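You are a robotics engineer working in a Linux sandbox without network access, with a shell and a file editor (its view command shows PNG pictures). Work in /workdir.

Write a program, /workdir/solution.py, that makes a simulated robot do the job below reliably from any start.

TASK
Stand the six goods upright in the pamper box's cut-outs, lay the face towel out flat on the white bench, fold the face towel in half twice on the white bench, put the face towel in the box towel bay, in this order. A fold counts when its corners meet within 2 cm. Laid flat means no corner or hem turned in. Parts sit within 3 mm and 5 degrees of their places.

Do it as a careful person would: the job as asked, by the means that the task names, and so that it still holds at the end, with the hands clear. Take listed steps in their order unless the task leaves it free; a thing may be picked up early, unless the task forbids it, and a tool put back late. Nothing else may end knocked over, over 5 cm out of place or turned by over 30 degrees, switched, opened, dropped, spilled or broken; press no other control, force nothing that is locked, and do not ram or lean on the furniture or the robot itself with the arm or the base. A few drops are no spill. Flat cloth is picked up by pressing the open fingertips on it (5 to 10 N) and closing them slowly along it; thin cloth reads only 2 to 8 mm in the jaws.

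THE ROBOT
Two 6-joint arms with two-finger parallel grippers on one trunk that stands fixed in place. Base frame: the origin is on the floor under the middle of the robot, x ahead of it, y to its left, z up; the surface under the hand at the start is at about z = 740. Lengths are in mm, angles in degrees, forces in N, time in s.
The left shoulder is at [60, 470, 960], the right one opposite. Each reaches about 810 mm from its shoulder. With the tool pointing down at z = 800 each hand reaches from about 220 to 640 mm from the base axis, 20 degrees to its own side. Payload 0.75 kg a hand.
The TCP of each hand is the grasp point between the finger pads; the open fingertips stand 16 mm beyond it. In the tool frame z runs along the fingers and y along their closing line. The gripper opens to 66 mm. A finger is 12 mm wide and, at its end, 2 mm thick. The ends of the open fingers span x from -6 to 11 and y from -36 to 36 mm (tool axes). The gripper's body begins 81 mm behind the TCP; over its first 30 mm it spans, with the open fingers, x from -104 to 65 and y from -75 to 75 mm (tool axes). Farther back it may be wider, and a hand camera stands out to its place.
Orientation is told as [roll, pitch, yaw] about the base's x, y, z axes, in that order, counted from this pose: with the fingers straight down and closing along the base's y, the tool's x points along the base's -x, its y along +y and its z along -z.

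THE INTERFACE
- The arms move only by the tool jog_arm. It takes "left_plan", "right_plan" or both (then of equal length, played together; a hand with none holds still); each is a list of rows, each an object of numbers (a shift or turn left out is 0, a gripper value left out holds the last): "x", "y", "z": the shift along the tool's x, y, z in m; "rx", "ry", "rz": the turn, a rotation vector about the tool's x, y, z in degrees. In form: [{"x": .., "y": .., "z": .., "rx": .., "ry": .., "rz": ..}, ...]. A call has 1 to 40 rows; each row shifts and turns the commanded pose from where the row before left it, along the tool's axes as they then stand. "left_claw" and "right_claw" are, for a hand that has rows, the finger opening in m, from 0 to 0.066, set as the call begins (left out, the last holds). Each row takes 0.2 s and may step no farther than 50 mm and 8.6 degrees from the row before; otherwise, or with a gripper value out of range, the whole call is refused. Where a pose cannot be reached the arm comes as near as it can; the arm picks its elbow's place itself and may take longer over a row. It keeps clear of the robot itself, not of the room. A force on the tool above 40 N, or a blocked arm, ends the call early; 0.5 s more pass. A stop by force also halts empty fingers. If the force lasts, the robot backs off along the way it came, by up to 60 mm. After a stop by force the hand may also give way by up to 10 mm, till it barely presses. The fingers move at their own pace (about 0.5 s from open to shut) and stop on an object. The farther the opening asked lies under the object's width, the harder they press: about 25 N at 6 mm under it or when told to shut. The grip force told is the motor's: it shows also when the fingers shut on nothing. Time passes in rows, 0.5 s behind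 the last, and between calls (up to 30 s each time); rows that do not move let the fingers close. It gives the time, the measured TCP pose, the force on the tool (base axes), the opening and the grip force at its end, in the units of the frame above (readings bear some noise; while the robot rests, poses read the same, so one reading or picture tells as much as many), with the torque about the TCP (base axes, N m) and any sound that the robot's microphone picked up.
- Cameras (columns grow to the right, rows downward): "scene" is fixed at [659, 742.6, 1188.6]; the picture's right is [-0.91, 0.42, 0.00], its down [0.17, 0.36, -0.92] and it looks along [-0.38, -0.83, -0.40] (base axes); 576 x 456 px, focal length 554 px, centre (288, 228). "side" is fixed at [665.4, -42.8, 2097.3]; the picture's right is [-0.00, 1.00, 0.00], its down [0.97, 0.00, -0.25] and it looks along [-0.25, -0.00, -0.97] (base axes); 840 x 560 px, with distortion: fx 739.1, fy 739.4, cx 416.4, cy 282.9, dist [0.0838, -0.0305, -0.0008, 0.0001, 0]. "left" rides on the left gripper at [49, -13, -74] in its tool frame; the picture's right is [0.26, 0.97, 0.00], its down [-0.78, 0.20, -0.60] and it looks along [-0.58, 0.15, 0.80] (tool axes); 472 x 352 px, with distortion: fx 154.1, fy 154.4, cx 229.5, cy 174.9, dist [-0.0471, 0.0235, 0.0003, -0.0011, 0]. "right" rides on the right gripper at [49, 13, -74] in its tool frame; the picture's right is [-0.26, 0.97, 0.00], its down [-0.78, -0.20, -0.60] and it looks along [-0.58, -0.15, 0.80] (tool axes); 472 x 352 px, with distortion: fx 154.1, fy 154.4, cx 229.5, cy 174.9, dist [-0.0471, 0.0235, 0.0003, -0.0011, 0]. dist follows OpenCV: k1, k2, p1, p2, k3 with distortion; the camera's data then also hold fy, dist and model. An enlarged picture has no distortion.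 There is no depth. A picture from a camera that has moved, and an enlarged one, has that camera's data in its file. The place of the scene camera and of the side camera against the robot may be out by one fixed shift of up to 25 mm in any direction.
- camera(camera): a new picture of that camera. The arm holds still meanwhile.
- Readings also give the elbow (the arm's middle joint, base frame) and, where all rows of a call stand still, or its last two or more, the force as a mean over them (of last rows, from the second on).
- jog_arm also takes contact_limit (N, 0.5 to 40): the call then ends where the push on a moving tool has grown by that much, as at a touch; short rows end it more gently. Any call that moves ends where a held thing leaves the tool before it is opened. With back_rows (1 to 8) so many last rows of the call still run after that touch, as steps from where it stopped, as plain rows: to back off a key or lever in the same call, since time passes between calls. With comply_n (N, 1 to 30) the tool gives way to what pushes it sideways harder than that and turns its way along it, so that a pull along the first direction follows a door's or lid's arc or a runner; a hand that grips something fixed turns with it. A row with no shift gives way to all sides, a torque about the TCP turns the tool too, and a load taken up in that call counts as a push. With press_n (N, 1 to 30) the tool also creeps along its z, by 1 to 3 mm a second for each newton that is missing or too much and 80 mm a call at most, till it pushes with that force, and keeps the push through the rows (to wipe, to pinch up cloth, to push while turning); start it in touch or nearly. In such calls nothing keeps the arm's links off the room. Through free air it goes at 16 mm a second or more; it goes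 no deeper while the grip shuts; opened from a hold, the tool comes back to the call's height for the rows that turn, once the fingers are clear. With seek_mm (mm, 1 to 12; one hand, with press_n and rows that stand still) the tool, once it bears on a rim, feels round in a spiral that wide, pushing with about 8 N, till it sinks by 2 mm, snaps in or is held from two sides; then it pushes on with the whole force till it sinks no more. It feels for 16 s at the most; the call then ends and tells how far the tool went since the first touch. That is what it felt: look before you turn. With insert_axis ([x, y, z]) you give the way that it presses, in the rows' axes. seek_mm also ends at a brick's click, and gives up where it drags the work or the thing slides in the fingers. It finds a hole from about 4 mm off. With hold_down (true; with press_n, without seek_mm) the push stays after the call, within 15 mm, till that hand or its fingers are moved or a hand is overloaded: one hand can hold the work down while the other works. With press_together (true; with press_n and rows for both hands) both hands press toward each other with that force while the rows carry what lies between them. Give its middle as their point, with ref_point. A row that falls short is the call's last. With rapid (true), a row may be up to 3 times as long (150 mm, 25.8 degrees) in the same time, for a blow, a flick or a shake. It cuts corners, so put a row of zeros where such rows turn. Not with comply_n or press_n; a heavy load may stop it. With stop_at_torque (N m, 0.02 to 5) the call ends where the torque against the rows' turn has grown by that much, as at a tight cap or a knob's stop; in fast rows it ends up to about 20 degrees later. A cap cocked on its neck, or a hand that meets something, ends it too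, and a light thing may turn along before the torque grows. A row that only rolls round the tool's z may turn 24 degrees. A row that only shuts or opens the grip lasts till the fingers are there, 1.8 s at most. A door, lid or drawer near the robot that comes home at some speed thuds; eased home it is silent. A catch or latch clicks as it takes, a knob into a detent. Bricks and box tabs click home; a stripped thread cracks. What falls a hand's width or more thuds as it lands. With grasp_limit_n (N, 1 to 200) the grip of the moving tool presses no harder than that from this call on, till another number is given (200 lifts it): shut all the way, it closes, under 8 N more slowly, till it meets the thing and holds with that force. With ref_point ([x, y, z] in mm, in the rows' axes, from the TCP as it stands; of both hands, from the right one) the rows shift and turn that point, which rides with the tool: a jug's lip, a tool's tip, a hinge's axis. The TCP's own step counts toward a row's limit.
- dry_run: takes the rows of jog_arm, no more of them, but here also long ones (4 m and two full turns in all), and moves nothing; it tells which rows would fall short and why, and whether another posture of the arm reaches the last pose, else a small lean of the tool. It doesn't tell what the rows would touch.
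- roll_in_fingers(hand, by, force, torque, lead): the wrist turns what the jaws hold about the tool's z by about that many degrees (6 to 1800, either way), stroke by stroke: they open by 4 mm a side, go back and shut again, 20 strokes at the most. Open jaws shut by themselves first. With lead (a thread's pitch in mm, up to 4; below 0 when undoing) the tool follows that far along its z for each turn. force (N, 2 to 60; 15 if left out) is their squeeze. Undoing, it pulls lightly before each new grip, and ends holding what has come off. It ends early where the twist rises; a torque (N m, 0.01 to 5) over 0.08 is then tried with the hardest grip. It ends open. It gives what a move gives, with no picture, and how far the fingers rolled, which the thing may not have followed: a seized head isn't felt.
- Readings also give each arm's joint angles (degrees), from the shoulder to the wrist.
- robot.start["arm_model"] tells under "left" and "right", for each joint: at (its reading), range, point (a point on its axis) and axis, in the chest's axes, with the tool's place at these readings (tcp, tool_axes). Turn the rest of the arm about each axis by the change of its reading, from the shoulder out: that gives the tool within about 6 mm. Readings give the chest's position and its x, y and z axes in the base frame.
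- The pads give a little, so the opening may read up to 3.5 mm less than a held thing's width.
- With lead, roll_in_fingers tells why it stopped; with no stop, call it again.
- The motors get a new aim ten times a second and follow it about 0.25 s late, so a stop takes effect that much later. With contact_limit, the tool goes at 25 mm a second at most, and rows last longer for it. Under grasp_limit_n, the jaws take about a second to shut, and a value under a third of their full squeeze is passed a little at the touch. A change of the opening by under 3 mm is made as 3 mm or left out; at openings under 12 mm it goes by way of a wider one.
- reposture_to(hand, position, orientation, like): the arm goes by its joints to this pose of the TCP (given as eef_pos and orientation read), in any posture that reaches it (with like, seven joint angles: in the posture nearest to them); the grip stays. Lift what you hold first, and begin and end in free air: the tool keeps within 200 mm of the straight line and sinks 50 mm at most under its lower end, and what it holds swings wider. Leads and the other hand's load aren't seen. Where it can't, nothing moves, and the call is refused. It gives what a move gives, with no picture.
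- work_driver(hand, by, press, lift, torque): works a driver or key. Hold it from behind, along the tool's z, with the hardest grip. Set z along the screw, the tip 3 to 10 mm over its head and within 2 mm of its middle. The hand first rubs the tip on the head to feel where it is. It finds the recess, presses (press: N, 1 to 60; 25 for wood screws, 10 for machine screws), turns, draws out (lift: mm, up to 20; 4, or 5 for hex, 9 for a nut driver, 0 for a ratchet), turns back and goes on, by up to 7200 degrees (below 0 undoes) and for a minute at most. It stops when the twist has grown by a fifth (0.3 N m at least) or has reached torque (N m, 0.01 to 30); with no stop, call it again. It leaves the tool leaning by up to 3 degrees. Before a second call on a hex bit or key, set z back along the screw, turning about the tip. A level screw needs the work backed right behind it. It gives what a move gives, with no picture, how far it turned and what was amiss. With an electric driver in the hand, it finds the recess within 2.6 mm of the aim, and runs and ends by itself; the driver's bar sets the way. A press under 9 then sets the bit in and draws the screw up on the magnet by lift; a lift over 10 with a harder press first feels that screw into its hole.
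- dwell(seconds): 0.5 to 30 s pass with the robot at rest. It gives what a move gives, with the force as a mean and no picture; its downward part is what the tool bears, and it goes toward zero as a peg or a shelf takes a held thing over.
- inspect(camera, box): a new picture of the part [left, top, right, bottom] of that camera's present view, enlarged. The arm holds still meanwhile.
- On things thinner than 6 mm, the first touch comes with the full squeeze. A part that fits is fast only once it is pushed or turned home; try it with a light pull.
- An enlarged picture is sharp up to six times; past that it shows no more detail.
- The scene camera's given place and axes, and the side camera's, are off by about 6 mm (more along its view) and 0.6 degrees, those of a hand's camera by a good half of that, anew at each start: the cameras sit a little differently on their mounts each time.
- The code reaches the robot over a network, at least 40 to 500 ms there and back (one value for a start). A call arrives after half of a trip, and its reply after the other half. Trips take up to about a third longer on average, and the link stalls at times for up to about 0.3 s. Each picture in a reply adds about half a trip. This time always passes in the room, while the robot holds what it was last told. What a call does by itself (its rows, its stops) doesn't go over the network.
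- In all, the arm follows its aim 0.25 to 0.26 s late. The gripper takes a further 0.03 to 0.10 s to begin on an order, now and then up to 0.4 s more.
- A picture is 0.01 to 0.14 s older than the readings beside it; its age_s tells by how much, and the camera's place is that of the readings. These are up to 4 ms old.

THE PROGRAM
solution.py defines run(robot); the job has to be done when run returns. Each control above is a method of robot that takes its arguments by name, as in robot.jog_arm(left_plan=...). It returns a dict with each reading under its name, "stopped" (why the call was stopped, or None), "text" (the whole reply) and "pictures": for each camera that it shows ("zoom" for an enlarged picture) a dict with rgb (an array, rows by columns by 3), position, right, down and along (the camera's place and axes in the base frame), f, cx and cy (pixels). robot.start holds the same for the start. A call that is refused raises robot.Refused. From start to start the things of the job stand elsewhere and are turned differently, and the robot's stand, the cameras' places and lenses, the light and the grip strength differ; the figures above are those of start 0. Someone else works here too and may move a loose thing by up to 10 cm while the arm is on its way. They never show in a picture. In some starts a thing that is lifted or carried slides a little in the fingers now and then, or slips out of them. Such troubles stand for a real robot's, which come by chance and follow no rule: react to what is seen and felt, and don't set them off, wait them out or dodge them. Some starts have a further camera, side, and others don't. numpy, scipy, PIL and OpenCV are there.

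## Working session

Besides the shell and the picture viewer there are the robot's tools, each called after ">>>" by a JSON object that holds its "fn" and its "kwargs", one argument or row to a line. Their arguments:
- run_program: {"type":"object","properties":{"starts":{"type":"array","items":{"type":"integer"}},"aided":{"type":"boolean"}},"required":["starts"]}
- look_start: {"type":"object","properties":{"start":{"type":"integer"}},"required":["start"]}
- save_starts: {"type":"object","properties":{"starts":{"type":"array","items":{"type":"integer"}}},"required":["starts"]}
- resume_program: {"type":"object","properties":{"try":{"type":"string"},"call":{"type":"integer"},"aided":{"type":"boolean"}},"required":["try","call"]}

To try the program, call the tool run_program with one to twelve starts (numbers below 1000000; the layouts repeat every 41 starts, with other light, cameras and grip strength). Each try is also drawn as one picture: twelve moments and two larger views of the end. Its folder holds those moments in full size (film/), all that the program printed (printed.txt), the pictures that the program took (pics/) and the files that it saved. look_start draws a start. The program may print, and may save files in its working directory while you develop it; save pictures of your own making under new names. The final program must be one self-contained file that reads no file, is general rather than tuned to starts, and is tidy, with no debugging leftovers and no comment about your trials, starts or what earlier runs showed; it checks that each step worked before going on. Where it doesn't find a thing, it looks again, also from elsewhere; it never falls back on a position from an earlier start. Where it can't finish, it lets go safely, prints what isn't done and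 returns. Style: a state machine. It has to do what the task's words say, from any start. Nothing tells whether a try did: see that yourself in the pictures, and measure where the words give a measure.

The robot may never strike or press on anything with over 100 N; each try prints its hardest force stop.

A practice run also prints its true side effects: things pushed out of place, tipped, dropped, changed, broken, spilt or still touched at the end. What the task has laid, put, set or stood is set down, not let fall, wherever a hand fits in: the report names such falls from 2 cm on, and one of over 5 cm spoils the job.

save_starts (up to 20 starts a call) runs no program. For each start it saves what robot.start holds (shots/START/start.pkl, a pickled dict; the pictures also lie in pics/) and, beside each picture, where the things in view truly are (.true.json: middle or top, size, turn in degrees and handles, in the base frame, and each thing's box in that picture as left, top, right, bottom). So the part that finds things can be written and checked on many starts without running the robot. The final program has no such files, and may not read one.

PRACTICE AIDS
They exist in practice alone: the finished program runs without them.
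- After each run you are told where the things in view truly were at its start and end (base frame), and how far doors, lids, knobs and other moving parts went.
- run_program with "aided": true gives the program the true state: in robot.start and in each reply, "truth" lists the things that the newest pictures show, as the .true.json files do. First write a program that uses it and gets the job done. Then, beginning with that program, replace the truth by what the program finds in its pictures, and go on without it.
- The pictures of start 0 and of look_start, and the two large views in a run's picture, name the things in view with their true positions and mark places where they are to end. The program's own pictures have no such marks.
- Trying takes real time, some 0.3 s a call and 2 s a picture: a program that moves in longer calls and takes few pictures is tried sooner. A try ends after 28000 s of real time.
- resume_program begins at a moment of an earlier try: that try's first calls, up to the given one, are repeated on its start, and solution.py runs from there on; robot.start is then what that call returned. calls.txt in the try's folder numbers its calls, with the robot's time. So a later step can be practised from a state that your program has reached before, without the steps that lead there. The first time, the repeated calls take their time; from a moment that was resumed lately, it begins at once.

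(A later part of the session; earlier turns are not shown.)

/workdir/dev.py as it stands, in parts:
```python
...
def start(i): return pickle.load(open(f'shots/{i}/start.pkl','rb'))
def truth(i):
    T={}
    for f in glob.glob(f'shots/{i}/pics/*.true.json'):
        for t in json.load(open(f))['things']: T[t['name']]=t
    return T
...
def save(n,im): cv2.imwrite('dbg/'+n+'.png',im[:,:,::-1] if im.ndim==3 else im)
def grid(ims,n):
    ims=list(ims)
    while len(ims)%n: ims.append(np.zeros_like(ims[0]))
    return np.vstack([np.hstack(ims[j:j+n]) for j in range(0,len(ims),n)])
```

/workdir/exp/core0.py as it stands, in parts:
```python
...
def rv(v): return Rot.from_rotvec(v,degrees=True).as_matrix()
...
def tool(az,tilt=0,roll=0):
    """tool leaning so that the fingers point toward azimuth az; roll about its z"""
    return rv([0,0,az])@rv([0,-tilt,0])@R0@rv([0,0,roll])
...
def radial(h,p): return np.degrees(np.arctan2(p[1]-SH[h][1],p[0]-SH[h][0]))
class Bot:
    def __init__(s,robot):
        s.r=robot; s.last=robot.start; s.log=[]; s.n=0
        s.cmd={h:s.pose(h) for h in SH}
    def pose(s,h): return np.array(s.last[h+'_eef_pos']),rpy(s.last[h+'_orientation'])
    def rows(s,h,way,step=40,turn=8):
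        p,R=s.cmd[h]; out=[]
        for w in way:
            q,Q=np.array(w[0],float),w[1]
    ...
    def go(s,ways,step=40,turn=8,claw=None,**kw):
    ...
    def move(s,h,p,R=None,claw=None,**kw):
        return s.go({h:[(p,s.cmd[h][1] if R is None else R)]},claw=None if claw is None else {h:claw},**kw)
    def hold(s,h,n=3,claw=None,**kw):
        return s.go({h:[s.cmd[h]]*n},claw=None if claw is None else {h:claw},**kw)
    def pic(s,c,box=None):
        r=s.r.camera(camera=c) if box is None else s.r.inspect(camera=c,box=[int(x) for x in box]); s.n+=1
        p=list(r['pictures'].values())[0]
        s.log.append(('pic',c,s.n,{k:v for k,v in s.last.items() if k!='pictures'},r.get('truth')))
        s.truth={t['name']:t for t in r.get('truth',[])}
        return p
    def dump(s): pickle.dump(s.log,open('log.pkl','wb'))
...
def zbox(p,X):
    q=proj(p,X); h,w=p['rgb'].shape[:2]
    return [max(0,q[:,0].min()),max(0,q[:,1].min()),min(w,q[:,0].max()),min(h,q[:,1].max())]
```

>>> {"fn": "run_program", "kwargs": {
  "starts": [1,36],
  "aided": true
}}

```text
start 1: the program ran to its end; ended at 74 s after 75 calls; force stops 0; side effects: none; picture: runs/006_start1/film.png
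truly, at the start (base frame, mm): pamper box middle [496.0, -34.0, 760.0], turned 88.0 degrees; lip balm middle [482.0, -333.0, 773.0], turned -92.0 degrees; guest soap middle [297.0, -451.0, 764.0], turned 34.0 degrees; salts tube middle [363.0, -457.0, 784.0], turned 22.0 degrees; butter tin middle [429.0, -216.0, 761.0], turned -10.0 degrees; bath oil bottle middle [427.0, -366.0, 781.0], turned 134.0 degrees; beeswax candle middle [350.0, -384.0, 764.0], turned -1.0 degrees; face towel middle [343.0, 310.0, 763.0], its own corners [[419.0, 335.0, 749.0], [354.0, 270.0, 742.0], [416.0, 281.0, 743.0], [269.0, 413.0, 743.0]], 22% lying open; white bench top [490.0, 60.0, 740.0], turned -90.0 degrees; box towel bay top [561.0, -36.0, 744.0], turned 88.0 degrees
truly, at the end (base frame, mm): pamper box middle [496.0, -34.0, 760.0], turned 88.0 degrees; lip balm middle [482.0, -333.0, 773.0], turned -92.0 degrees; guest soap middle [297.0, -451.0, 764.0], turned 34.0 degrees; salts tube middle [363.0, -457.0, 784.0], turned 22.0 degrees; butter tin middle [429.0, -216.0, 761.0], turned -10.0 degrees; bath oil bottle middle [427.0, -366.0, 781.0], turned 134.0 degrees; beeswax candle middle [350.0, -384.0, 764.0], turned -1.0 degrees; face towel middle [343.0, 310.0, 763.0], its own corners [[419.0, 335.0, 749.0], [354.0, 270.0, 742.0], [416.0, 281.0, 743.0], [269.0, 413.0, 743.0]], 22% lying open; white bench top [490.0, 60.0, 740.0], turned -90.0 degrees; box towel bay top [561.0, -36.0, 744.0], turned 88.0 degrees
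8  2.4] [ 1.5 -1.2 -0.2] F [-10.0, -12.0, -1.1] w 65.9 g 0.1  
#56 right t=59.2 (0.8/0.5) at [399.3 -30.8 852. ] err [-1.8 -0.3  2. ] [ 1.5 -1.2 -0.2] F [-9.0, -12.5, 0.0] w 65.9 g 0.1  
#57 right t=60.0 (0.8/0.7) at [401.6 -30.8 851.3] err [-0.5 -0.3  1.3] [ 1.4 -1.1 -0.2] F [-9.7, -11.7, 0.2] w 65.9 g 0.0  
#58 right t=60.7 (0.7/0.4) at [402.  -30.8 851.4] err [-1.1 -0.3  1.4] [ 1.4 -1.1 -0.3] F [-10.2, -12.2, -0.4] w 65.9 g 0.1  
#59 right t=61.5 (0.8/0.4) at [403.3 -30.5 852.2] err [-0.8  0.   2.2] [ 1.4 -1.1 -0.2] F [-10.4, -11.4, -0.4] w 65.9 g 0.1  
#60 right t=62.3 (0.8/0.5) at [403.4 -30.4 851.9] err [0.3 0.1 1.9] [ 1.4 -1.1 -0.2] F [-0.8, -1.7, 2.0] w 65.9 g 0.1  
#61 right t=63.0 (0.7/0.5) at [403.4 -30.5 851.8] err [1.3 0.  1.8] [ 1.4 -1.1 -0.2] F [1.9, 3.2, 1.3] w 65.9 g 0.2  
#62 right t=63.8 (0.8/0.5) at [402.8 -31.  851.1] err [ 1.7 -0.5  1.1] [ 1.3 -1.  -0.3] F [3.6, 5.2, 1.3] w 65.9 g 0.1  
#63 right t=64.7 (0.9/0.5) at [402.  -31.5 849.6] err [ 1.9 -1.  -0.4] [ 1.2 -0.9 -0.3] F [5.3, 6.5, 0.9] w 65.9 g 0.0  
#64 right t=65.4 (0.7/0.7) at [400.2 -31.3 847.7] err [ 1.1 -0.8 -2.3] [ 1.  -0.8 -0.3] F [6.0, 8.9, 1.3] w 65.9 g 0.0  
#65 right t=66.2 (0.8/0.4) at [399.6 -31.4 846.8] err [ 1.5 -0.9 -3.2] [ 1.  -0.8 -0.2] F [5.7, 8.5, 0.7] w 65.9 g 0.1  
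#66 right t=67.0 (0.8/0.5) at [398.3 -32.2 844.4] err [ 1.2 -1.7 -5.6] [ 0.9 -0.7 -0.2] F [8.5, 9.8, -0.4] w 65.9 g 0.1  
#67 right t=67.7 (0.7/0.5) at [398.2 -32.3 844.2] err [ 2.1 -1.8 -5.8] [ 0.9 -0.7 -0.2] F [8.1, 10.7, -0.2] w 65.9 g 0.1  
#68 right t=68.5 (0.8/0.4) at [398.2 -32.3 844.3] err [ 2.1 -1.8 -4.7] [ 0.9 -0.7 -0.2] F [7.3, 7.3, 0.0] w 65.9 g 0.0  
#69 right t=69.3 (0.8/0.4) at [398.4 -31.9 844.2] err [ 2.3 -1.4 -3.8] [ 1.  -0.7 -0.2] F [6.7, 8.4, -0.1] w 65.9 g 0.1  
#70 right t=70.0 (0.7/0.4) at [397.8 -32.2 843. ] err [ 1.7 -1.7 -4. ] [ 1.  -0.7 -0.2] F [7.5, 8.6, 0.8] w 65.9 g 0.1  
#71 right t=70.8 (0.8/0.6) at [397.8 -32.1 842.9] err [ 1.7 -1.6 -3.1] [ 1.  -0.7 -0.2] F [1.8, 2.9, 1.3] w 65.9 g 0.1  
#72 right t=71.6 (0.8/0.5) at [398.  -31.8 842.9] err [ 1.9 -1.3 -2.1] [ 1.  -0.8 -0.2] F [2.0, 3.2, 1.0] w 65.9 g 0.1  
#73 right t=72.4 (0.8/0.5) at [398.  -31.9 841.7] err [ 1.9 -1.4 -2.3] [ 1.1 -0.9 -0.2] F [6.1, 6.3, 1.8] w 65.9 g 0.3  
#74 right t=73.1 (0.7/0.5) at [397.8 -31.9 841.4] err [ 1.7 -1.4 -1.6] [ 1.1 -0.9 -0.2] F [5.9, 6.8, 0.7] w 65.9 g 0.0  
#75 right t=73.9 (0.8/0.5) at [397.8 -31.9 841.3] err [ 1.7 -1.4 -0.7] [ 1.1 -0.9 -0.2] F [-0.1, 0.7, 0.7] w 65.9 g 0.1

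start 36: the program ran to its end; ended at 94 s after 75 calls; force stops 0; side effects: none; picture: runs/006_start36/film.png
truly, at the start (base frame, mm): pamper box middle [452.0, -42.0, 760.0], turned 110.0 degrees; lip balm middle [472.0, -445.0, 773.0], turned 136.0 degrees; guest soap middle [340.0, -314.0, 764.0], turned -179.0 degrees; salts tube middle [444.0, -299.0, 784.0], turned -51.0 degrees; butter tin middle [518.0, -262.0, 761.0], turned 113.0 degrees; bath oil bottle middle [559.0, -345.0, 781.0], turned -91.0 degrees; beeswax candle middle [380.0, -245.0, 764.0], turned 91.0 degrees; face towel middle [304.0, 305.0, 763.0], its own corners [[376.0, 330.0, 743.0], [317.0, 265.0, 742.0], [380.0, 281.0, 743.0], [215.0, 409.0, 743.0]], 22% lying open; white bench top [490.0, 60.0, 740.0], turned -90.0 degrees; box towel bay top [513.0, -20.0, 744.0], turned 110.0 degrees
truly, at the end (base frame, mm): pamper box middle [452.0, -42.0, 760.0], turned 110.0 degrees; lip balm middle [472.0, -445.0, 773.0], turned 136.0 degrees; guest soap middle [340.0, -314.0, 764.0], turned -179.0 degrees; salts tube middle [444.0, -299.0, 784.0], turned -51.0 degrees; butter tin middle [518.0, -262.0, 761.0], turned 113.0 degrees; bath oil bottle middle [559.0, -345.0, 781.0], turned -91.0 degrees; beeswax candle middle [380.0, -245.0, 764.0], turned 91.0 degrees; face towel middle [304.0, 305.0, 763.0], its own corners [[376.0, 330.0, 743.0], [317.0, 265.0, 742.0], [380.0, 281.0, 743.0], [215.0, 409.0, 743.0]], 22% lying open; white bench top [490.0, 60.0, 740.0], turned -90.0 degrees; box towel bay top [513.0, -20.0, 744.0], turned 110.0 degrees
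.  -74.6 852.9] err [-1.   1.6  2.9] [ 0.3 -0.4 -0.2] F [-5.1, -6.0, 1.5] w 66.0 g 0.1  
#56 right t=74.4 (1.0/0.6) at [361.6 -75.2 852.1] err [-1.4  1.   2.1] [ 0.3 -0.3 -0.2] F [-5.9, -8.8, 1.5] w 66.0 g 0.1  
#57 right t=75.4 (1.0/0.6) at [362.9 -76.  851.7] err [-1.1  0.2  1.7] [ 0.3 -0.3 -0.2] F [-8.2, -9.4, 0.3] w 66.0 g 0.0  
#58 right t=76.4 (1.0/0.7) at [363.1 -75.7 851.4] err [-1.9  0.5  1.4] [ 0.3 -0.3 -0.2] F [-8.1, -10.3, 0.6] w 66.0 g 0.1  
#59 right t=77.3 (0.9/0.6) at [364.4 -76.  851.9] err [-1.6  0.2  1.9] [ 0.2 -0.3 -0.2] F [-7.0, -9.5, 0.3] w 66.0 g 0.1  
#60 right t=78.4 (1.1/0.5) at [365.1 -76.5 851.7] err [ 0.1 -0.3  1.7] [ 0.3 -0.3 -0.2] F [-5.5, -7.3, -0.2] w 66.0 g 0.0  
#61 right t=79.4 (1.0/0.6) at [365.1 -76.4 851.7] err [ 1.1 -0.2  1.7] [ 0.3 -0.3 -0.2] F [-1.7, -1.2, 2.1] w 66.0 g 0.0  
#62 right t=80.4 (1.0/0.6) at [365.1 -76.3 851.6] err [ 2.1 -0.1  1.6] [ 0.3 -0.3 -0.2] F [-0.8, -1.6, 1.3] w 66.0 g 0.0  
#63 right t=81.4 (1.0/0.9) at [364.7 -75.5 851.6] err [2.7 0.7 1.6] [ 0.3 -0.3 -0.1] F [2.7, 2.9, 2.0] w 66.0 g 0.1  
#64 right t=82.4 (1.0/0.6) at [363.1 -76.  850. ] err [2.1 0.2 0. ] [ 0.2 -0.3 -0.1] F [4.3, 5.5, 2.4] w 66.0 g 0.0  
#65 right t=83.4 (1.0/0.7) at [361.4 -76.1 848.5] err [ 1.4  0.1 -1.5] [ 0.  -0.1 -0.1] F [5.0, 7.5, 0.4] w 66.0 g 0.1  
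#66 right t=84.4 (1.0/0.7) at [361.3 -76.1 848.4] err [ 2.3  0.1 -1.6] [-0.1 -0.1 -0.1] F [4.0, 4.4, 0.1] w 66.0 g 0.0  
#67 right t=85.4 (1.0/0.6) at [360.5 -75.7 848.5] err [ 2.5  0.5 -1.5] [-0.1 -0.1 -0.1] F [3.8, 4.1, -0.3] w 66.0 g 0.0  
#68 right t=86.4 (1.0/0.5) at [360.2 -75.7 848.4] err [ 2.2  0.5 -0.6] [-0.1 -0.1  0. ] F [3.4, 3.2, -0.3] w 66.0 g 0.0  
#69 right t=87.4 (1.0/0.8) at [360.1 -75.8 848.4] err [2.1 0.4 0.4] [-0.1 -0.1  0. ] F [2.3, 2.3, 1.2] w 66.0 g 0.0  
#70 right t=88.5 (1.1/0.6) at [360.1 -75.7 848.2] err [2.1 0.5 1.2] [-0.1 -0.1 -0.1] F [3.6, 4.1, 2.7] w 66.0 g 0.0  
#71 right t=89.6 (1.1/0.6) at [360.4 -75.4 848.1] err [2.4 0.8 2.1] [ 0.  -0.1 -0.1] F [3.2, 4.6, 1.7] w 66.0 g 0.1  
#72 right t=90.6 (1.0/0.6) at [360.4 -75.2 847.7] err [2.4 1.  2.7] [ 0.1 -0.2 -0.1] F [1.8, 2.0, 2.3] w 66.0 g 0.0  
#73 right t=91.5 (0.9/0.5) at [360.3 -75.3 847.5] err [2.3 0.9 3.5] [ 0.1 -0.2 -0.1] F [1.8, 1.4, 2.5] w 66.0 g 0.2  
#74 right t=92.5 (1.0/0.7) at [360.6 -74.8 847.2] err [2.6 1.4 4.2] [ 0.3 -0.3 -0.1] F [3.5, 3.9, 2.9] w 66.0 g 0.1  
#75 right t=93.5 (1.0/0.5) at [360.7 -74.9 846.5] err [2.7 1.3 4.5] [ 0.3 -0.4 -0.1] F [2.6, 2.8, 3.1] w 66.0 g 0.0
```

```bash
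cd /workdir; head -33 runs/006_start1/printed.txt | cut -c1-170; python3 -c "
from dev import *
fs=sorted(glob.glob('runs/006_start1/pics/*_right.png'))[1:]
save('a',grid([cv2.imread(f)[:,:,::-1] for f in fs],4))
fs=sorted(glob.glob('runs/006_start1/pics/*_zoom.png'))
a,b=[cv2.imread(f)[:,:,::-1] for f in fs]
save('b',np.hstack([cv2.resize(a,None,fx=560/a.shape[0],fy=560/a.shape[0]),cv2.resize(b,None,fx=560/b.shape[0],fy=560/b.shape[0])]))
"
```

```text
#1 left t=2.4 (2.4/1.9) at [ 301.9  469.5 1048.9] err [ 1.9 -0.5 -1.1] [-0.6  0.1  0. ] F [8.0, 0.3, 1.9] w 65.9 g 0.1  
#2 right t=4.4 (2.0/1.9) at [395.3 -30.4 900.7] err [-0.8  0.1  0.7] [-0.2  0.  -0.1] F [-10.3, -12.8, -1.2] w 65.9 g 0.1  
#3 right t=5.5 (1.1/1.0) at [395.7 -29.9 900.3] err [-0.4  0.6  0.3] [-0.1 -0.  -0.1] F [-9.8, -12.5, -2.2] w 65.9 g 0.0  
#5 right t=6.6 (1.1/0.9) at [396.5 -28.6 856.4] err [0.4 1.9 6.4] [ 0.2 -0.1  0. ] F [1.0, 1.5, 3.2] w 65.9 g 0.1  
#6 right t=7.8 (1.2/1.2) at [396.5 -28.7 856.1] err [0.4 1.8 6.1] [ 0.1 -0.2  0. ] F [1.5, 1.4, 3.6] w 65.9 g 0.1  
#8 right t=9.6 (1.8/1.6) at [396.7 -29.4 851.9] err [0.6 1.1 1.9] [ 0.2 -0.3  0.3] F [-2.5, -1.6, 1.1] w 65.9 g 0.1  
#9 right t=10.8 (1.2/0.8) at [396.8 -29.5 851.8] err [0.7 1.  1.8] [ 0.1 -0.3  0.3] F [-1.6, -2.3, 2.2] w 65.9 g 0.1  
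#11 right t=13.7 (2.9/2.2) at [396.7 -29.6 851.1] err [0.6 0.9 1.1] [ 0.  -0.3 -0.2] F [-1.5, -1.0, 0.2] w 65.9 g 0.1  
#12 right t=14.8 (1.1/1.0) at [396.7 -29.6 851. ] err [0.6 0.9 1. ] [ 0.  -0.2 -0.2] F [-0.9, -0.6, 0.6] w 65.9 g 0.0  
#14 right t=18.9 (4.1/3.0) at [396.6 -30.1 851.1] err [0.5 0.4 1.1] [-0.3 -0.2  0.1] F [-3.4, -4.1, -0.1] w 65.9 g 0.2  
#15 right t=20.1 (1.2/1.1) at [396.6 -30.2 851. ] err [0.5 0.3 1. ] [-0.3 -0.2  0.1] F [-2.0, -2.8, -0.3] w 65.9 g 0.1  
#17 right t=25.3 (5.2/3.8) at [396.5 -30.2 850.5] err [0.4 0.3 0.5] [-0.2 -0.1 -0.3] F [2.0, 2.4, 1.4] w 65.9 g 0.0  
#18 right t=26.5 (1.2/0.9) at [396.6 -30.3 850.4] err [0.5 0.2 0.4] [-0.2 -0.1 -0.3] F [1.9, 2.8, 0.6] w 65.9 g 0.0  
#20 right t=29.6 (3.1/1.9) at [397.1 -29.  850.8] err [1.  1.5 0.8] [ 0.1 -0.2  0.4] F [2.3, 3.9, 2.1] w 65.9 g 0.1  
#21 right t=30.8 (1.2/1.1) at [397.  -29.2 850.6] err [0.9 1.3 0.6] [ 0.1 -0.2  0.4] F [1.9, 2.3, 2.1] w 65.9 g 0.0  
#23 right t=31.8 (1.0/0.7) at [362.1 -76.4 889.8] err [  2.5   1.8 -10.2] [-0.8  0.5  0.1] F [8.8, 10.4, 0.4] w 65.9 g 0.1  
#24 right t=33.0 (1.2/0.8) at [361.2 -77.3 889.1] err [  1.6   0.9 -10.9] [-0.9  0.6  0.1] F [8.5, 11.6, -1.4] w 65.9 g 0.1  
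#26 right t=34.3 (1.3/1.0) at [397.2 -28.9 855.5] err [1.1 1.6 5.5] [-0.1 -0.1  0.1] F [-0.2, 0.6, 3.0] w 65.9 g 0.1  
#27 right t=35.4 (1.1/0.7) at [397.4 -28.6 855. ] err [1.3 1.9 5. ] [ 0.1 -0.2  0.1] F [1.9, 1.7, 3.9] w 65.9 g 0.0  
#29 right t=36.7 (1.3/0.8) at [395.7 -31.2 840.4] err [-0.4 -0.7 -9.6] [-1.1  0.8  0.1] F [7.0, 8.6, -4.9] w 65.9 g 0.0  
#30 right t=37.9 (1.2/0.9) at [395.9 -31.2 840.7] err [-0.2 -0.7 -9.3] [-1.2  0.6  0.2] F [6.6, 8.2, -4.7] w 65.9 g 0.1  
#32 right t=39.3 (1.4/0.8) at [396.4 -31.7 851.1] err [ 0.3 -1.2  1.1] [ 0.2 -0.3 -0.3] F [-6.9, -7.0, 2.3] w 65.9 g 0.0  
#33 right t=40.5 (1.2/0.7) at [395.6 -31.4 851.2] err [-0.5 -0.9  1.2] [ 0.1 -0.2  0.1] F [-7.4, -7.5, 0.7] w 65.9 g 0.0  
#35 right t=42.8 (2.3/1.3) at [396. -32. 852.] err [-0.1 -1.5  2. ] [ 0.2 -0.  -0.1] F [-5.2, -9.2, 0.9] w 65.9 g 0.0  
#36 right t=44.0 (1.2/0.9) at [396.7 -32.3 852. ] err [ 0.6 -1.8  2. ] [ 0.1 -0.2 -0.2] F [-5.2, -8.9, 1.1] w 65.9 g 0.0  
#38 right t=45.8 (1.8/1.0) at [395.6 -30.9 852. ] err [-0.5 -0.4  2. ] [ 0.1 -0.3 -0.2] F [-8.9, -11.0, -1.0] w 65.9 g 0.1  
#39 right t=47.0 (1.2/0.6) at [395.3 -30.7 851.9] err [-0.8 -0.2  1.9] [ 0.1 -0.1 -0.2] F [-9.3, -11.1, -0.6] w 65.9 g 0.1  
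#41 right t=48.1 (1.1/0.6) at [397.3 -28.4 852.2] err [1.2 2.1 2.2] [ 1.8 -1.8 -0.2] F [-5.0, -5.6, 2.0] w 65.9 g 0.1  
#42 right t=49.2 (1.1/0.8) at [398.  -27.5 854.9] err [1.9 3.  4.9] [ 2.1 -2.  -0.2] F [-0.7, 0.0, 2.4] w 65.9 g 0.0  
#44 right t=51.0 (1.8/0.9) at [ 335.3 -111.1  969.8] err [ -0.   -1.2 -10.2] [ 1.3 -1.1 -0.2] F [9.8, 12.4, 0.4] w 65.9 g 0.1  
#45 right t=52.2 (1.2/0.6) at [ 334.8 -112.   969.8] err [ -0.5  -2.1 -10.2] [ 1.1 -1.  -0.2] F [10.1, 12.4, 0.6] w 65.9 g 0.1  
#47 right t=53.8 (1.6/0.9) at [393.5 -33.4 851.5] err [-2.6 -2.9  1.5] [ 1.  -0.8 -0.2] F [-7.9, -11.0, 0.5] w 65.9 g 0.1  
#48 right t=55.0 (1.2/0.8) at [394.2 -32.7 851.3] err [-1.9 -2.2  1.3] [ 1.1 -0.9 -0.2] F [-7.3, -10.0, 1.4] w 65.9 g 0.0  
```

View /workdir/dbg/a.png

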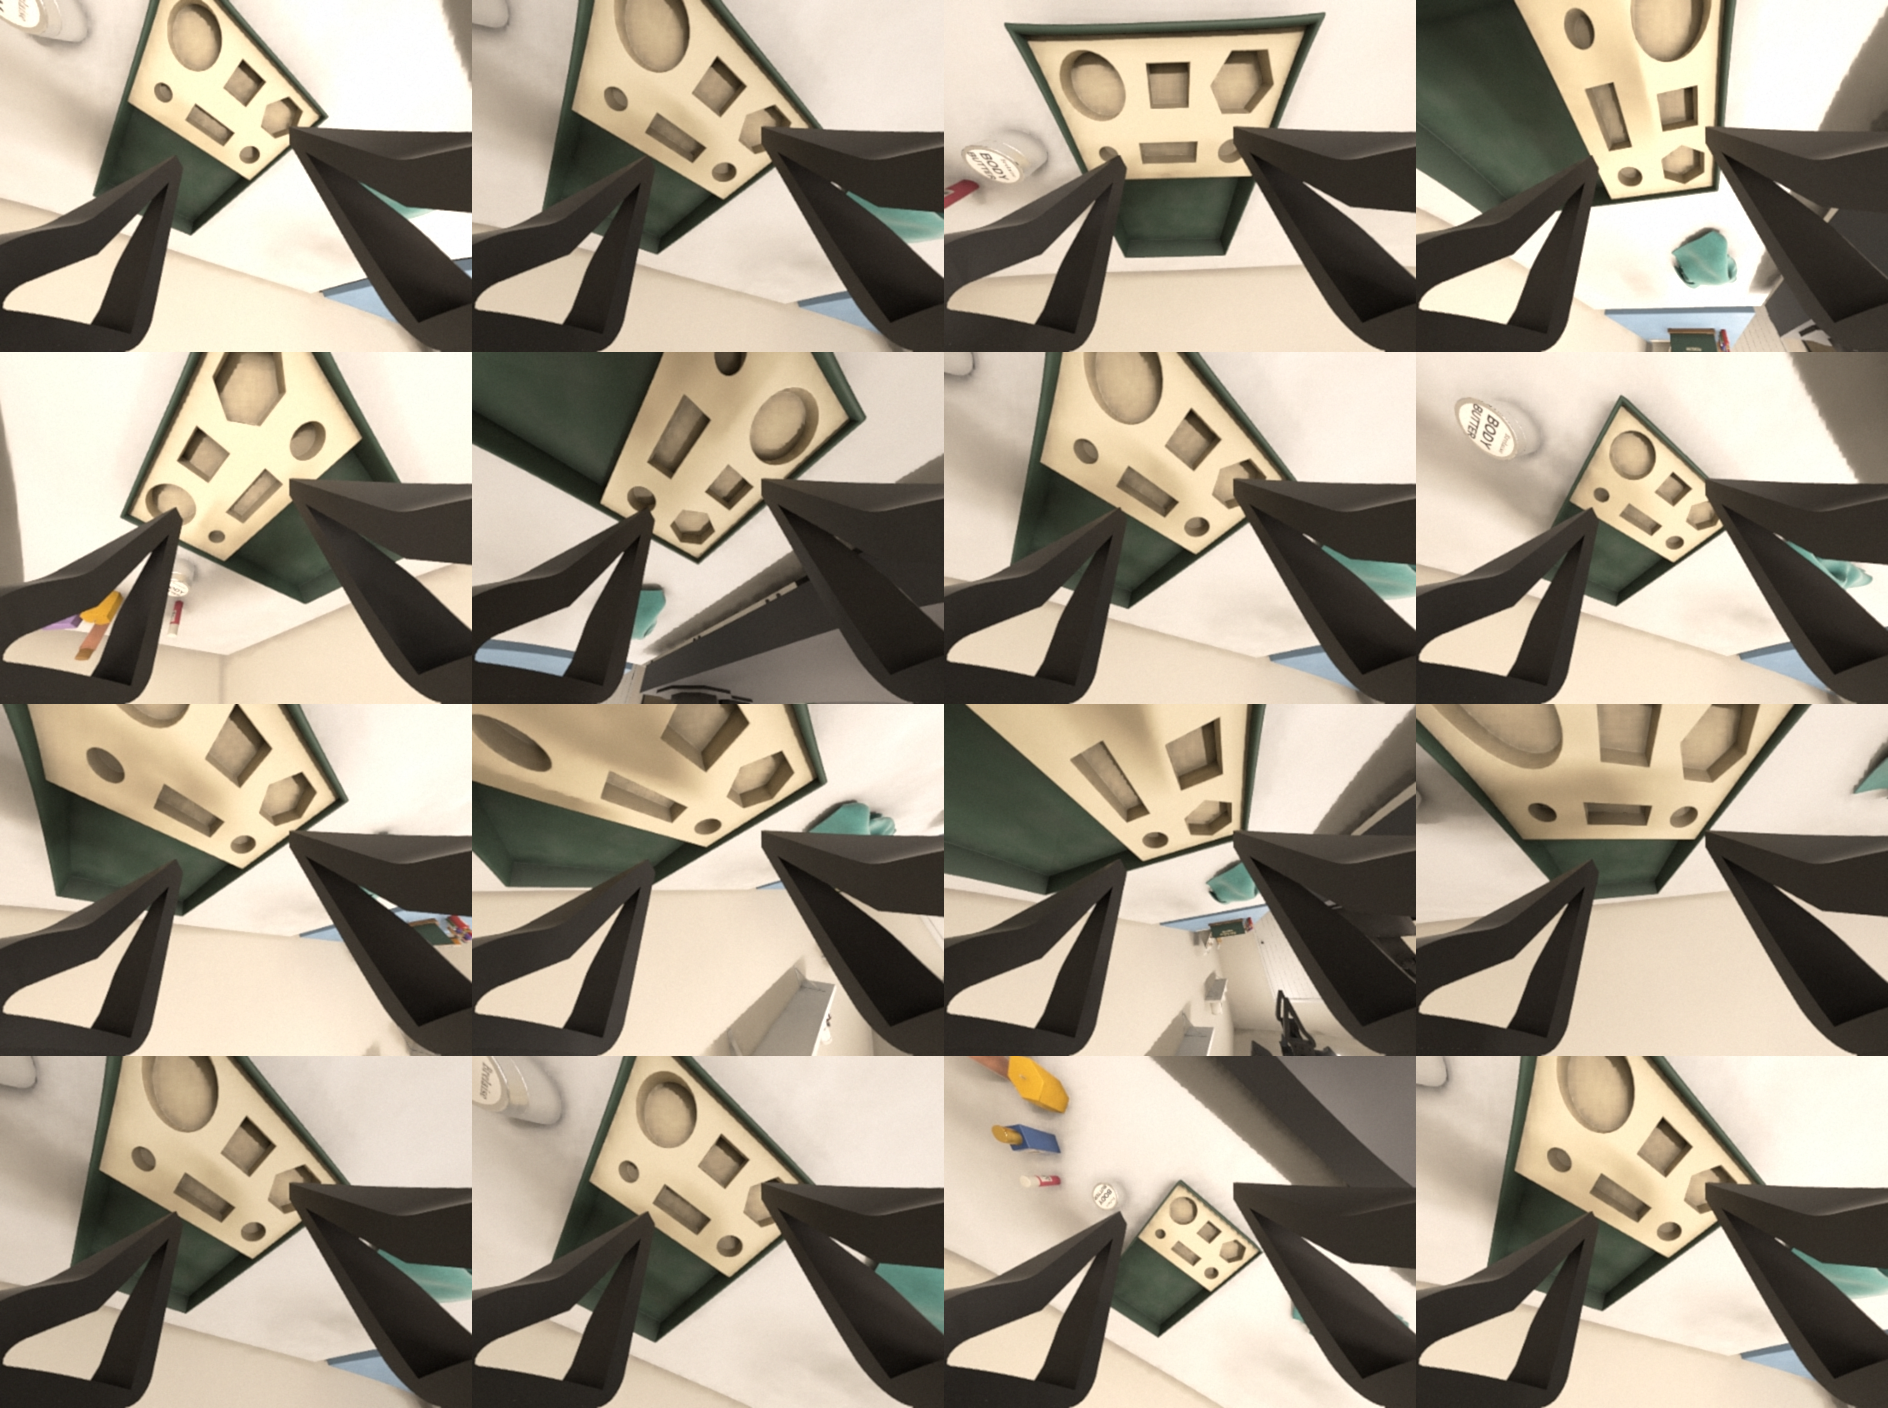

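View /workdir/dbg/b.png

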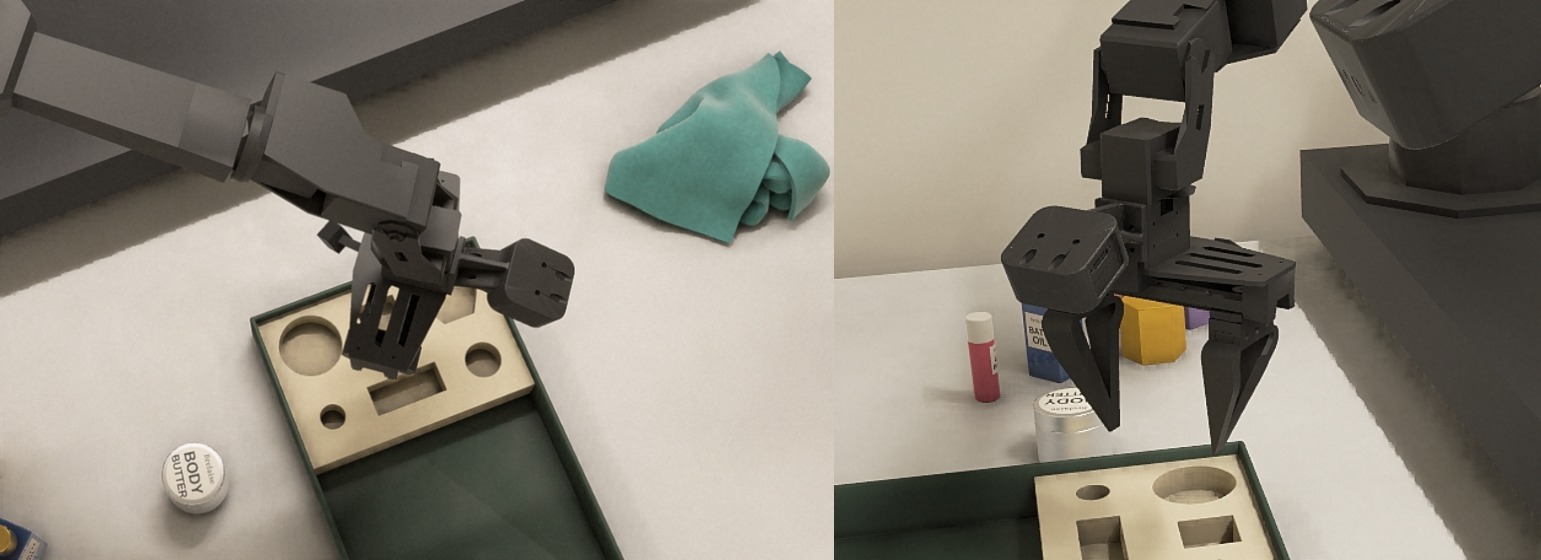

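```bash
cd /workdir
python3 - <<'EOF'
s=open('exp/core0.py').read()
s=s.replace("class Bot:","LOG=open('log.txt','w')\ndef print(*a):\n    LOG.write(' '.join(map(str,a))+'\\n'); LOG.flush()\nclass Bot:")
s+='''
def towel(b,tag=''):
    t=b.truth.get('face towel')
    if t: print('  TOWEL',tag,t['own_corners'],t['lies_open'],t['top_z'])
    return t
def shot(b,c,ctr,r,dz=(0,0)):
    return b.pic(c,zbox(b.r.start['pictures'][c],[np.array(ctr)+[i,j,k] for i in(-r,r) for j in (-r,r) for k in dz]))
def pinch(b,h,p,R,open_=36,z=745,press=7):
    b.move(h,[p[0],p[1],800],R,claw=open_)
    b.move(h,[p[0],p[1],z+16+6],R,step=15)
    b.hold(h,8,press_n=press)
    b.pic(h)
    b.hold(h,8,claw=0,press_n=press,grasp_limit_n=60)
    b.pic(h)
    b.cmd[h]=(b.pose(h)[0],b.cmd[h][1])
'''
open('exp/core0.py','w').write(s)
EOF
cat > exp/e2.py <<'EOF'
def run(robot):
    b=Bot(robot)
    T={t['name']:t for t in robot.start['truth']}
    t=T['face towel']; C=np.array(t['own_corners']); c=np.array(t['centre'])
    h='left'
    k=2
    d=c-C[k]; d[2]=0; d/=np.linalg.norm(d)
    if k==2: d=np.array([-1,-0.1,0])
    p=C[k]+d*18
    R=tool(0)
    pinch(b,h,p,R)
    shot(b,'scene',c,150,(0,100))
    b.move(h,[p[0],p[1],850],step=20); b.pic(h); shot(b,'scene',c,150,(0,200)); towel(b)
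    b.move(h,[450,350,1000],step=20); b.pic(h); shot(b,'scene',c,150,(0,300)); towel(b)
    b.move(h,[450,350,1190],tool(0,30),step=20); b.pic(h); b.pic('scene'); towel(b); b.pic('side')
    b.move(h,[550,350,1160],tool(0,30),step=20)
    b.go({h:[([450,350,950],tool(0,10)),([300,350,790],tool(0,0)),([260,350,770],tool(0,0))]},step=20); b.pic(h); b.pic('scene'); towel(b)
    b.hold(h,4,claw=40)
    b.move(h,[260,350,900]); b.move(h,[200,650,1000],tool(50))
    shot(b,'side',[430,350,740],250); towel(b); b.pic('scene')
    b.dump()
EOF
cat exp/core0.py exp/e2.py > solution.py
```

```text
(no output)
```

>>> {"fn": "run_program", "kwargs": {
  "starts": [3],
  "aided": true
}}

```text
start 3: the program ran to its end; ended at 30 s after 26 calls; force stops 0; side effects: none; picture: runs/007_start3/film.png
truly, at the start (base frame, mm): pamper box middle [390.0, 47.0, 760.0], turned -87.0 degrees; lip balm middle [518.0, -394.0, 773.0], turned 40.0 degrees; guest soap middle [321.0, -171.0, 764.0], turned -149.0 degrees; salts tube middle [595.0, -292.0, 784.0], turned -28.0 degrees; butter tin middle [328.0, -310.0, 761.0], turned 94.0 degrees; bath oil bottle middle [224.0, -201.0, 781.0], turned -115.0 degrees; beeswax candle middle [440.0, -128.0, 764.0], turned -145.0 degrees; face towel middle [428.0, 300.0, 762.0], its own corners [[498.0, 329.0, 776.0], [443.0, 256.0, 743.0], [501.0, 270.0, 743.0], [349.0, 405.0, 743.0]], 23% lying open; white bench top [540.0, 110.0, 740.0], turned -90.0 degrees; box towel bay top [325.0, 43.0, 744.0], turned -87.0 degrees
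truly, at the end (base frame, mm): pamper box middle [390.0, 47.0, 760.0], turned -87.0 degrees; lip balm middle [518.0, -394.0, 773.0], turned 40.0 degrees; guest soap middle [321.0, -171.0, 764.0], turned -149.0 degrees; salts tube middle [595.0, -292.0, 784.0], turned -28.0 degrees; butter tin middle [328.0, -310.0, 761.0], turned 94.0 degrees; bath oil bottle middle [224.0, -201.0, 781.0], turned -115.0 degrees; beeswax candle middle [440.0, -128.0, 764.0], turned -145.0 degrees; face towel middle [390.0, 333.0, 753.0], its own corners [[503.0, 306.0, 743.0], [495.0, 337.0, 758.0], [279.0, 355.0, 769.0], [431.0, 424.0, 743.0]], 39% lying open; white bench top [540.0, 110.0, 740.0], turned -90.0 degrees; box towel bay top [325.0, 43.0, 744.0], turned -87.0 degrees
```

```bash
cd /workdir; cat > mont.py <<'EOF'
import sys,glob,cv2,numpy as np,os
# mont.py run [first last] [cols] [w]
d=sorted(glob.glob(f'runs/{sys.argv[1]}*'))[0]
a,b=(int(sys.argv[2]),int(sys.argv[3])) if len(sys.argv)>3 else (1,9999)
n=int(sys.argv[4]) if len(sys.argv)>4 else 4
W=int(sys.argv[5]) if len(sys.argv)>5 else 400
pat=sys.argv[6] if len(sys.argv)>6 else ''
H=W*3//4
ims=[]
for f in sorted(glob.glob(d+'/pics/*.png'),key=lambda f:int(os.path.basename(f).split('_')[0])):
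    k=int(os.path.basename(f).split('_')[0])
    if a<=k<=b and pat in os.path.basename(f):
        im=cv2.imread(f); s=min(W/im.shape[1],H/im.shape[0]); im=cv2.resize(im,None,fx=s,fy=s,interpolation=cv2.INTER_AREA)
        o=np.zeros((H,W,3),np.uint8); o[:im.shape[0],:im.shape[1]]=im[:H,:W]
        cv2.putText(o,str(k),(5,20),0,0.7,(0,0,255),2); ims.append(o)
while len(ims)%n: ims.append(np.zeros_like(ims[0]))
cv2.imwrite('dbg/a.png',np.vstack([np.hstack(ims[j:j+n]) for j in range(0,len(ims),n)]))
EOF
cut -c1-260 runs/007_start3/log.txt; python3 mont.py 007
```

```text
#1 left t=2.4 (2.4/2.0) at [479.9 268.8 800.6] err [-3.1  0.6  0.6] [-0.2  0.6  0.3] F [-8.0, 4.1, 3.1] w 36.0 g 0.0  
#2 left t=3.5 (1.1/2.5) at [484.6 266.4 771.5] err [ 1.6 -1.8  4.5] [-0.5 -0.2  0.3] F [1.6, 0.1, 5.0] w 36.0 g 0.0  
#3 left t=5.7 (2.2/6.9) at [485.4 265.6 765.3] err [ 2.4 -2.6 -1.7] [-0.6 -0.4  0.3] F [-3.1, 1.8, 10.5] w 36.0 g 0.4  
#5 left t=9.1 (3.4/8.0) at [486.7 266.  762.2] err [ 3.7 -2.2 -4.8] [-0.8 -0.8  0.2] F [-0.1, 1.2, 10.0] w 4.1 g 21.1  
#8 left t=10.8 (1.7/5.7) at [474.6 271.9 829.8] err [ -8.4   3.7 -20.2] [0.2 1.4 0.1] F [0.7, 0.1, -5.9] w 4.1 g 21.1  
  TOWEL  [[515.0, 339.0, 780.0], [440.0, 253.0, 743.0], [507.0, 272.0, 816.0], [349.0, 405.0, 743.0]] 0.23 827.0
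#11 left t=13.4 (2.6/5.1) at [445.  350.5 981.6] err [ -5.    0.5 -18.4] [-0.1  1.6  0.1] F [1.5, -0.4, -6.1] w 4.1 g 21.3  
  TOWEL  [[500.0, 368.0, 784.0], [432.0, 253.0, 743.0], [477.0, 350.0, 966.0], [452.0, 391.0, 746.0]] 0.15 977.0
#14 left t=16.2 (2.8/5.2) at [ 446.   352.4 1170.9] err [ -4.    2.4 -19.1] [0.  1.8 0. ] F [1.9, 0.5, -3.5] w 3.8 g 20.9  
  TOWEL  [[445.0, 314.0, 772.0], [454.0, 329.0, 883.0], [482.0, 350.0, 1173.0], [439.0, 445.0, 914.0]] 0.13 1173.0
#18 left t=18.2 (2.0/3.6) at [ 541.9  352.1 1150.4] err [-8.1  2.1 -9.6] [-0.3  0.6 -0.2] F [-10.4, 2.7, -8.0] w 3.8 g 20.6  
#19 left t=24.0 (5.8/13.8) at [264.4 346.7 767.3] err [ 4.4 -3.3 -2.7] [-1.  -1.3  0.3] F [5.7, -1.1, 11.1] w 3.8 g 20.7  
  TOWEL  [[503.0, 306.0, 743.0], [500.0, 334.0, 760.0], [284.0, 346.0, 770.0], [438.0, 425.0, 743.0]] 0.37 779.0
#22 left t=26.1 (2.1/5.1) at [262.4 347.7 766.5] err [ 2.4 -2.3 -3.5] [-0.9 -1.   0.6] F [1.8, 0.3, 10.0] w 39.6 g 0.1  
#23 left t=27.5 (1.4/2.7) at [252.3 352.9 886. ] err [ -7.7   2.9 -14. ] [0.  0.5 0. ] F [0.6, -0.6, -5.3] w 39.8 g 0.0  
#24 left t=29.9 (2.4/1.3) at [194.4 645.6 985.1] err [ -5.6  -4.4 -14.9] [-1.3 -0.2 -0.3] F [-3.5, -4.1, -3.6] w 39.8 g 0.1  
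  TOWEL  [[503.0, 306.0, 743.0], [495.0, 337.0, 758.0], [279.0, 355.0, 769.0], [431.0, 424.0, 743.0]] 0.39 778.0
```

View /workdir/dbg/a.png

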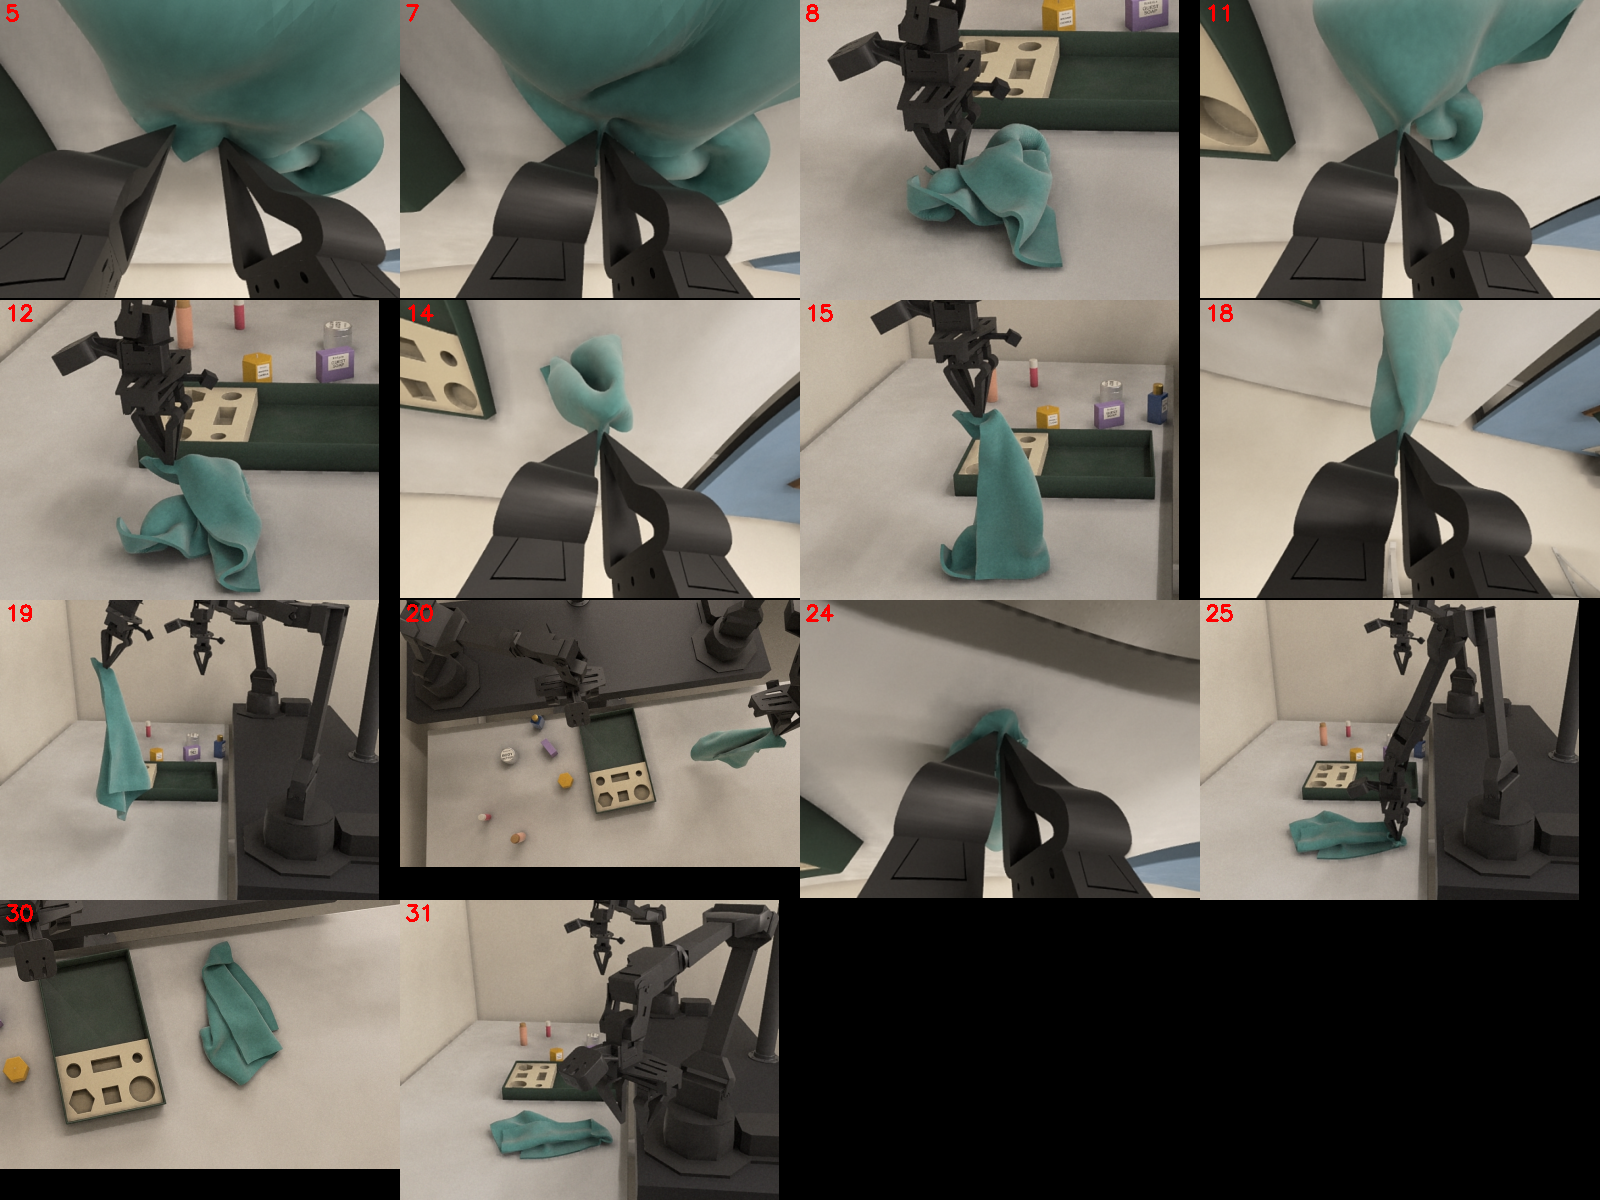

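```bash
cd /workdir; cat > exp/e3.py <<'EOF'
def run(robot):
    b=Bot(robot)
    def box():
        b.pic('side',[0,0,840,560])
        bx=b.truth['pamper box'];a=np.radians(bx['yaw']);c=np.array(bx['centre'])
        print('  BOX',bx['centre'],bx['yaw'],bx['tilt'],b.truth.get('box towel bay'))
        return c,np.array([np.cos(a),np.sin(a),0]),np.array([-np.sin(a),np.cos(a),0]),bx['yaw']
    c,ex,ey,yaw=box()
    h='left'
    # close-ups
    p=c+ey*100; p[2]=830
    b.move(h,p,tool(radial(h,p),20))
    for bb in ([100,0,240,104],[220,0,360,104],[160,70,300,174],[150,100,230,160],[260,100,340,160]): b.pic(h,bb)
    p=c-ex*98-ey*20
    R=tool(yaw+90)
    b.move(h,[p[0],p[1],850],R,claw=30)
    b.move(h,[p[0],p[1],772],R,step=15); b.pic(h)
    b.hold(h,5,claw=0); b.pic(h); box()
    b.move(h,b.cmd[h][0]+[0,30,0],step=10); box()
    b.move(h,b.cmd[h][0],rv([0,0,-20])@R,turn=3); box()
    b.move(h,b.cmd[h][0],R,turn=3); box()
    b.move(h,b.cmd[h][0]+[60,0,0],step=10); box()
    b.move(h,b.cmd[h][0]+[-60,0,0],step=10); box()
    b.move(h,b.cmd[h][0]+[0,0,40],step=10); box();b.hold(h,4); b.pic('scene')
    b.move(h,b.cmd[h][0]+[0,0,-40],step=10); box()
    b.move(h,b.cmd[h][0]+[0,30,0],step=10); box()
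    b.hold(h,4,claw=30); b.move(h,b.cmd[h][0]+[0,0,140]);box()
    b.dump()
EOF
cat exp/core0.py exp/e3.py > solution.py
```

```text
(no output)
```

>>> {"fn": "run_program", "kwargs": {
  "starts": [26],
  "aided": true
}}

```text
start 26: the program ran to its end; ended at 43 s after 34 calls; force stops 0; side effects: none; picture: runs/008_start26/film.png
truly, at the start (base frame, mm): pamper box middle [411.0, 0.0, 760.0], turned -81.0 degrees; lip balm middle [642.0, -233.0, 773.0], turned 17.0 degrees; guest soap middle [542.0, -378.0, 764.0], turned 157.0 degrees; salts tube middle [423.0, -254.0, 784.0], turned 145.0 degrees; butter tin middle [252.0, -246.0, 761.0], turned 35.0 degrees; bath oil bottle middle [350.0, -369.0, 781.0], turned 120.0 degrees; beeswax candle middle [550.0, -214.0, 764.0], turned 38.0 degrees; face towel middle [454.0, 321.0, 762.0], its own corners [[517.0, 354.0, 772.0], [469.0, 279.0, 742.0], [534.0, 307.0, 743.0], [349.0, 416.0, 743.0]], 25% lying open; white bench top [540.0, 110.0, 740.0], turned -90.0 degrees; box towel bay top [347.0, -10.0, 744.0], turned -81.0 degrees
truly, at the end (base frame, mm): pamper box middle [410.0, 48.0, 760.0], turned -80.0 degrees; lip balm middle [642.0, -233.0, 773.0], turned 17.0 degrees; guest soap middle [542.0, -378.0, 764.0], turned 157.0 degrees; salts tube middle [423.0, -254.0, 784.0], turned 145.0 degrees; butter tin middle [252.0, -246.0, 761.0], turned 35.0 degrees; bath oil bottle middle [350.0, -369.0, 781.0], turned 120.0 degrees; beeswax candle middle [550.0, -214.0, 764.0], turned 38.0 degrees; face towel middle [454.0, 321.0, 762.0], its own corners [[517.0, 354.0, 772.0], [469.0, 279.0, 742.0], [534.0, 307.0, 743.0], [349.0, 416.0, 743.0]], 25% lying open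; white bench top [540.0, 110.0, 740.0], turned -90.0 degrees; box towel bay top [346.0, 36.0, 744.0], turned -80.0 degrees
```

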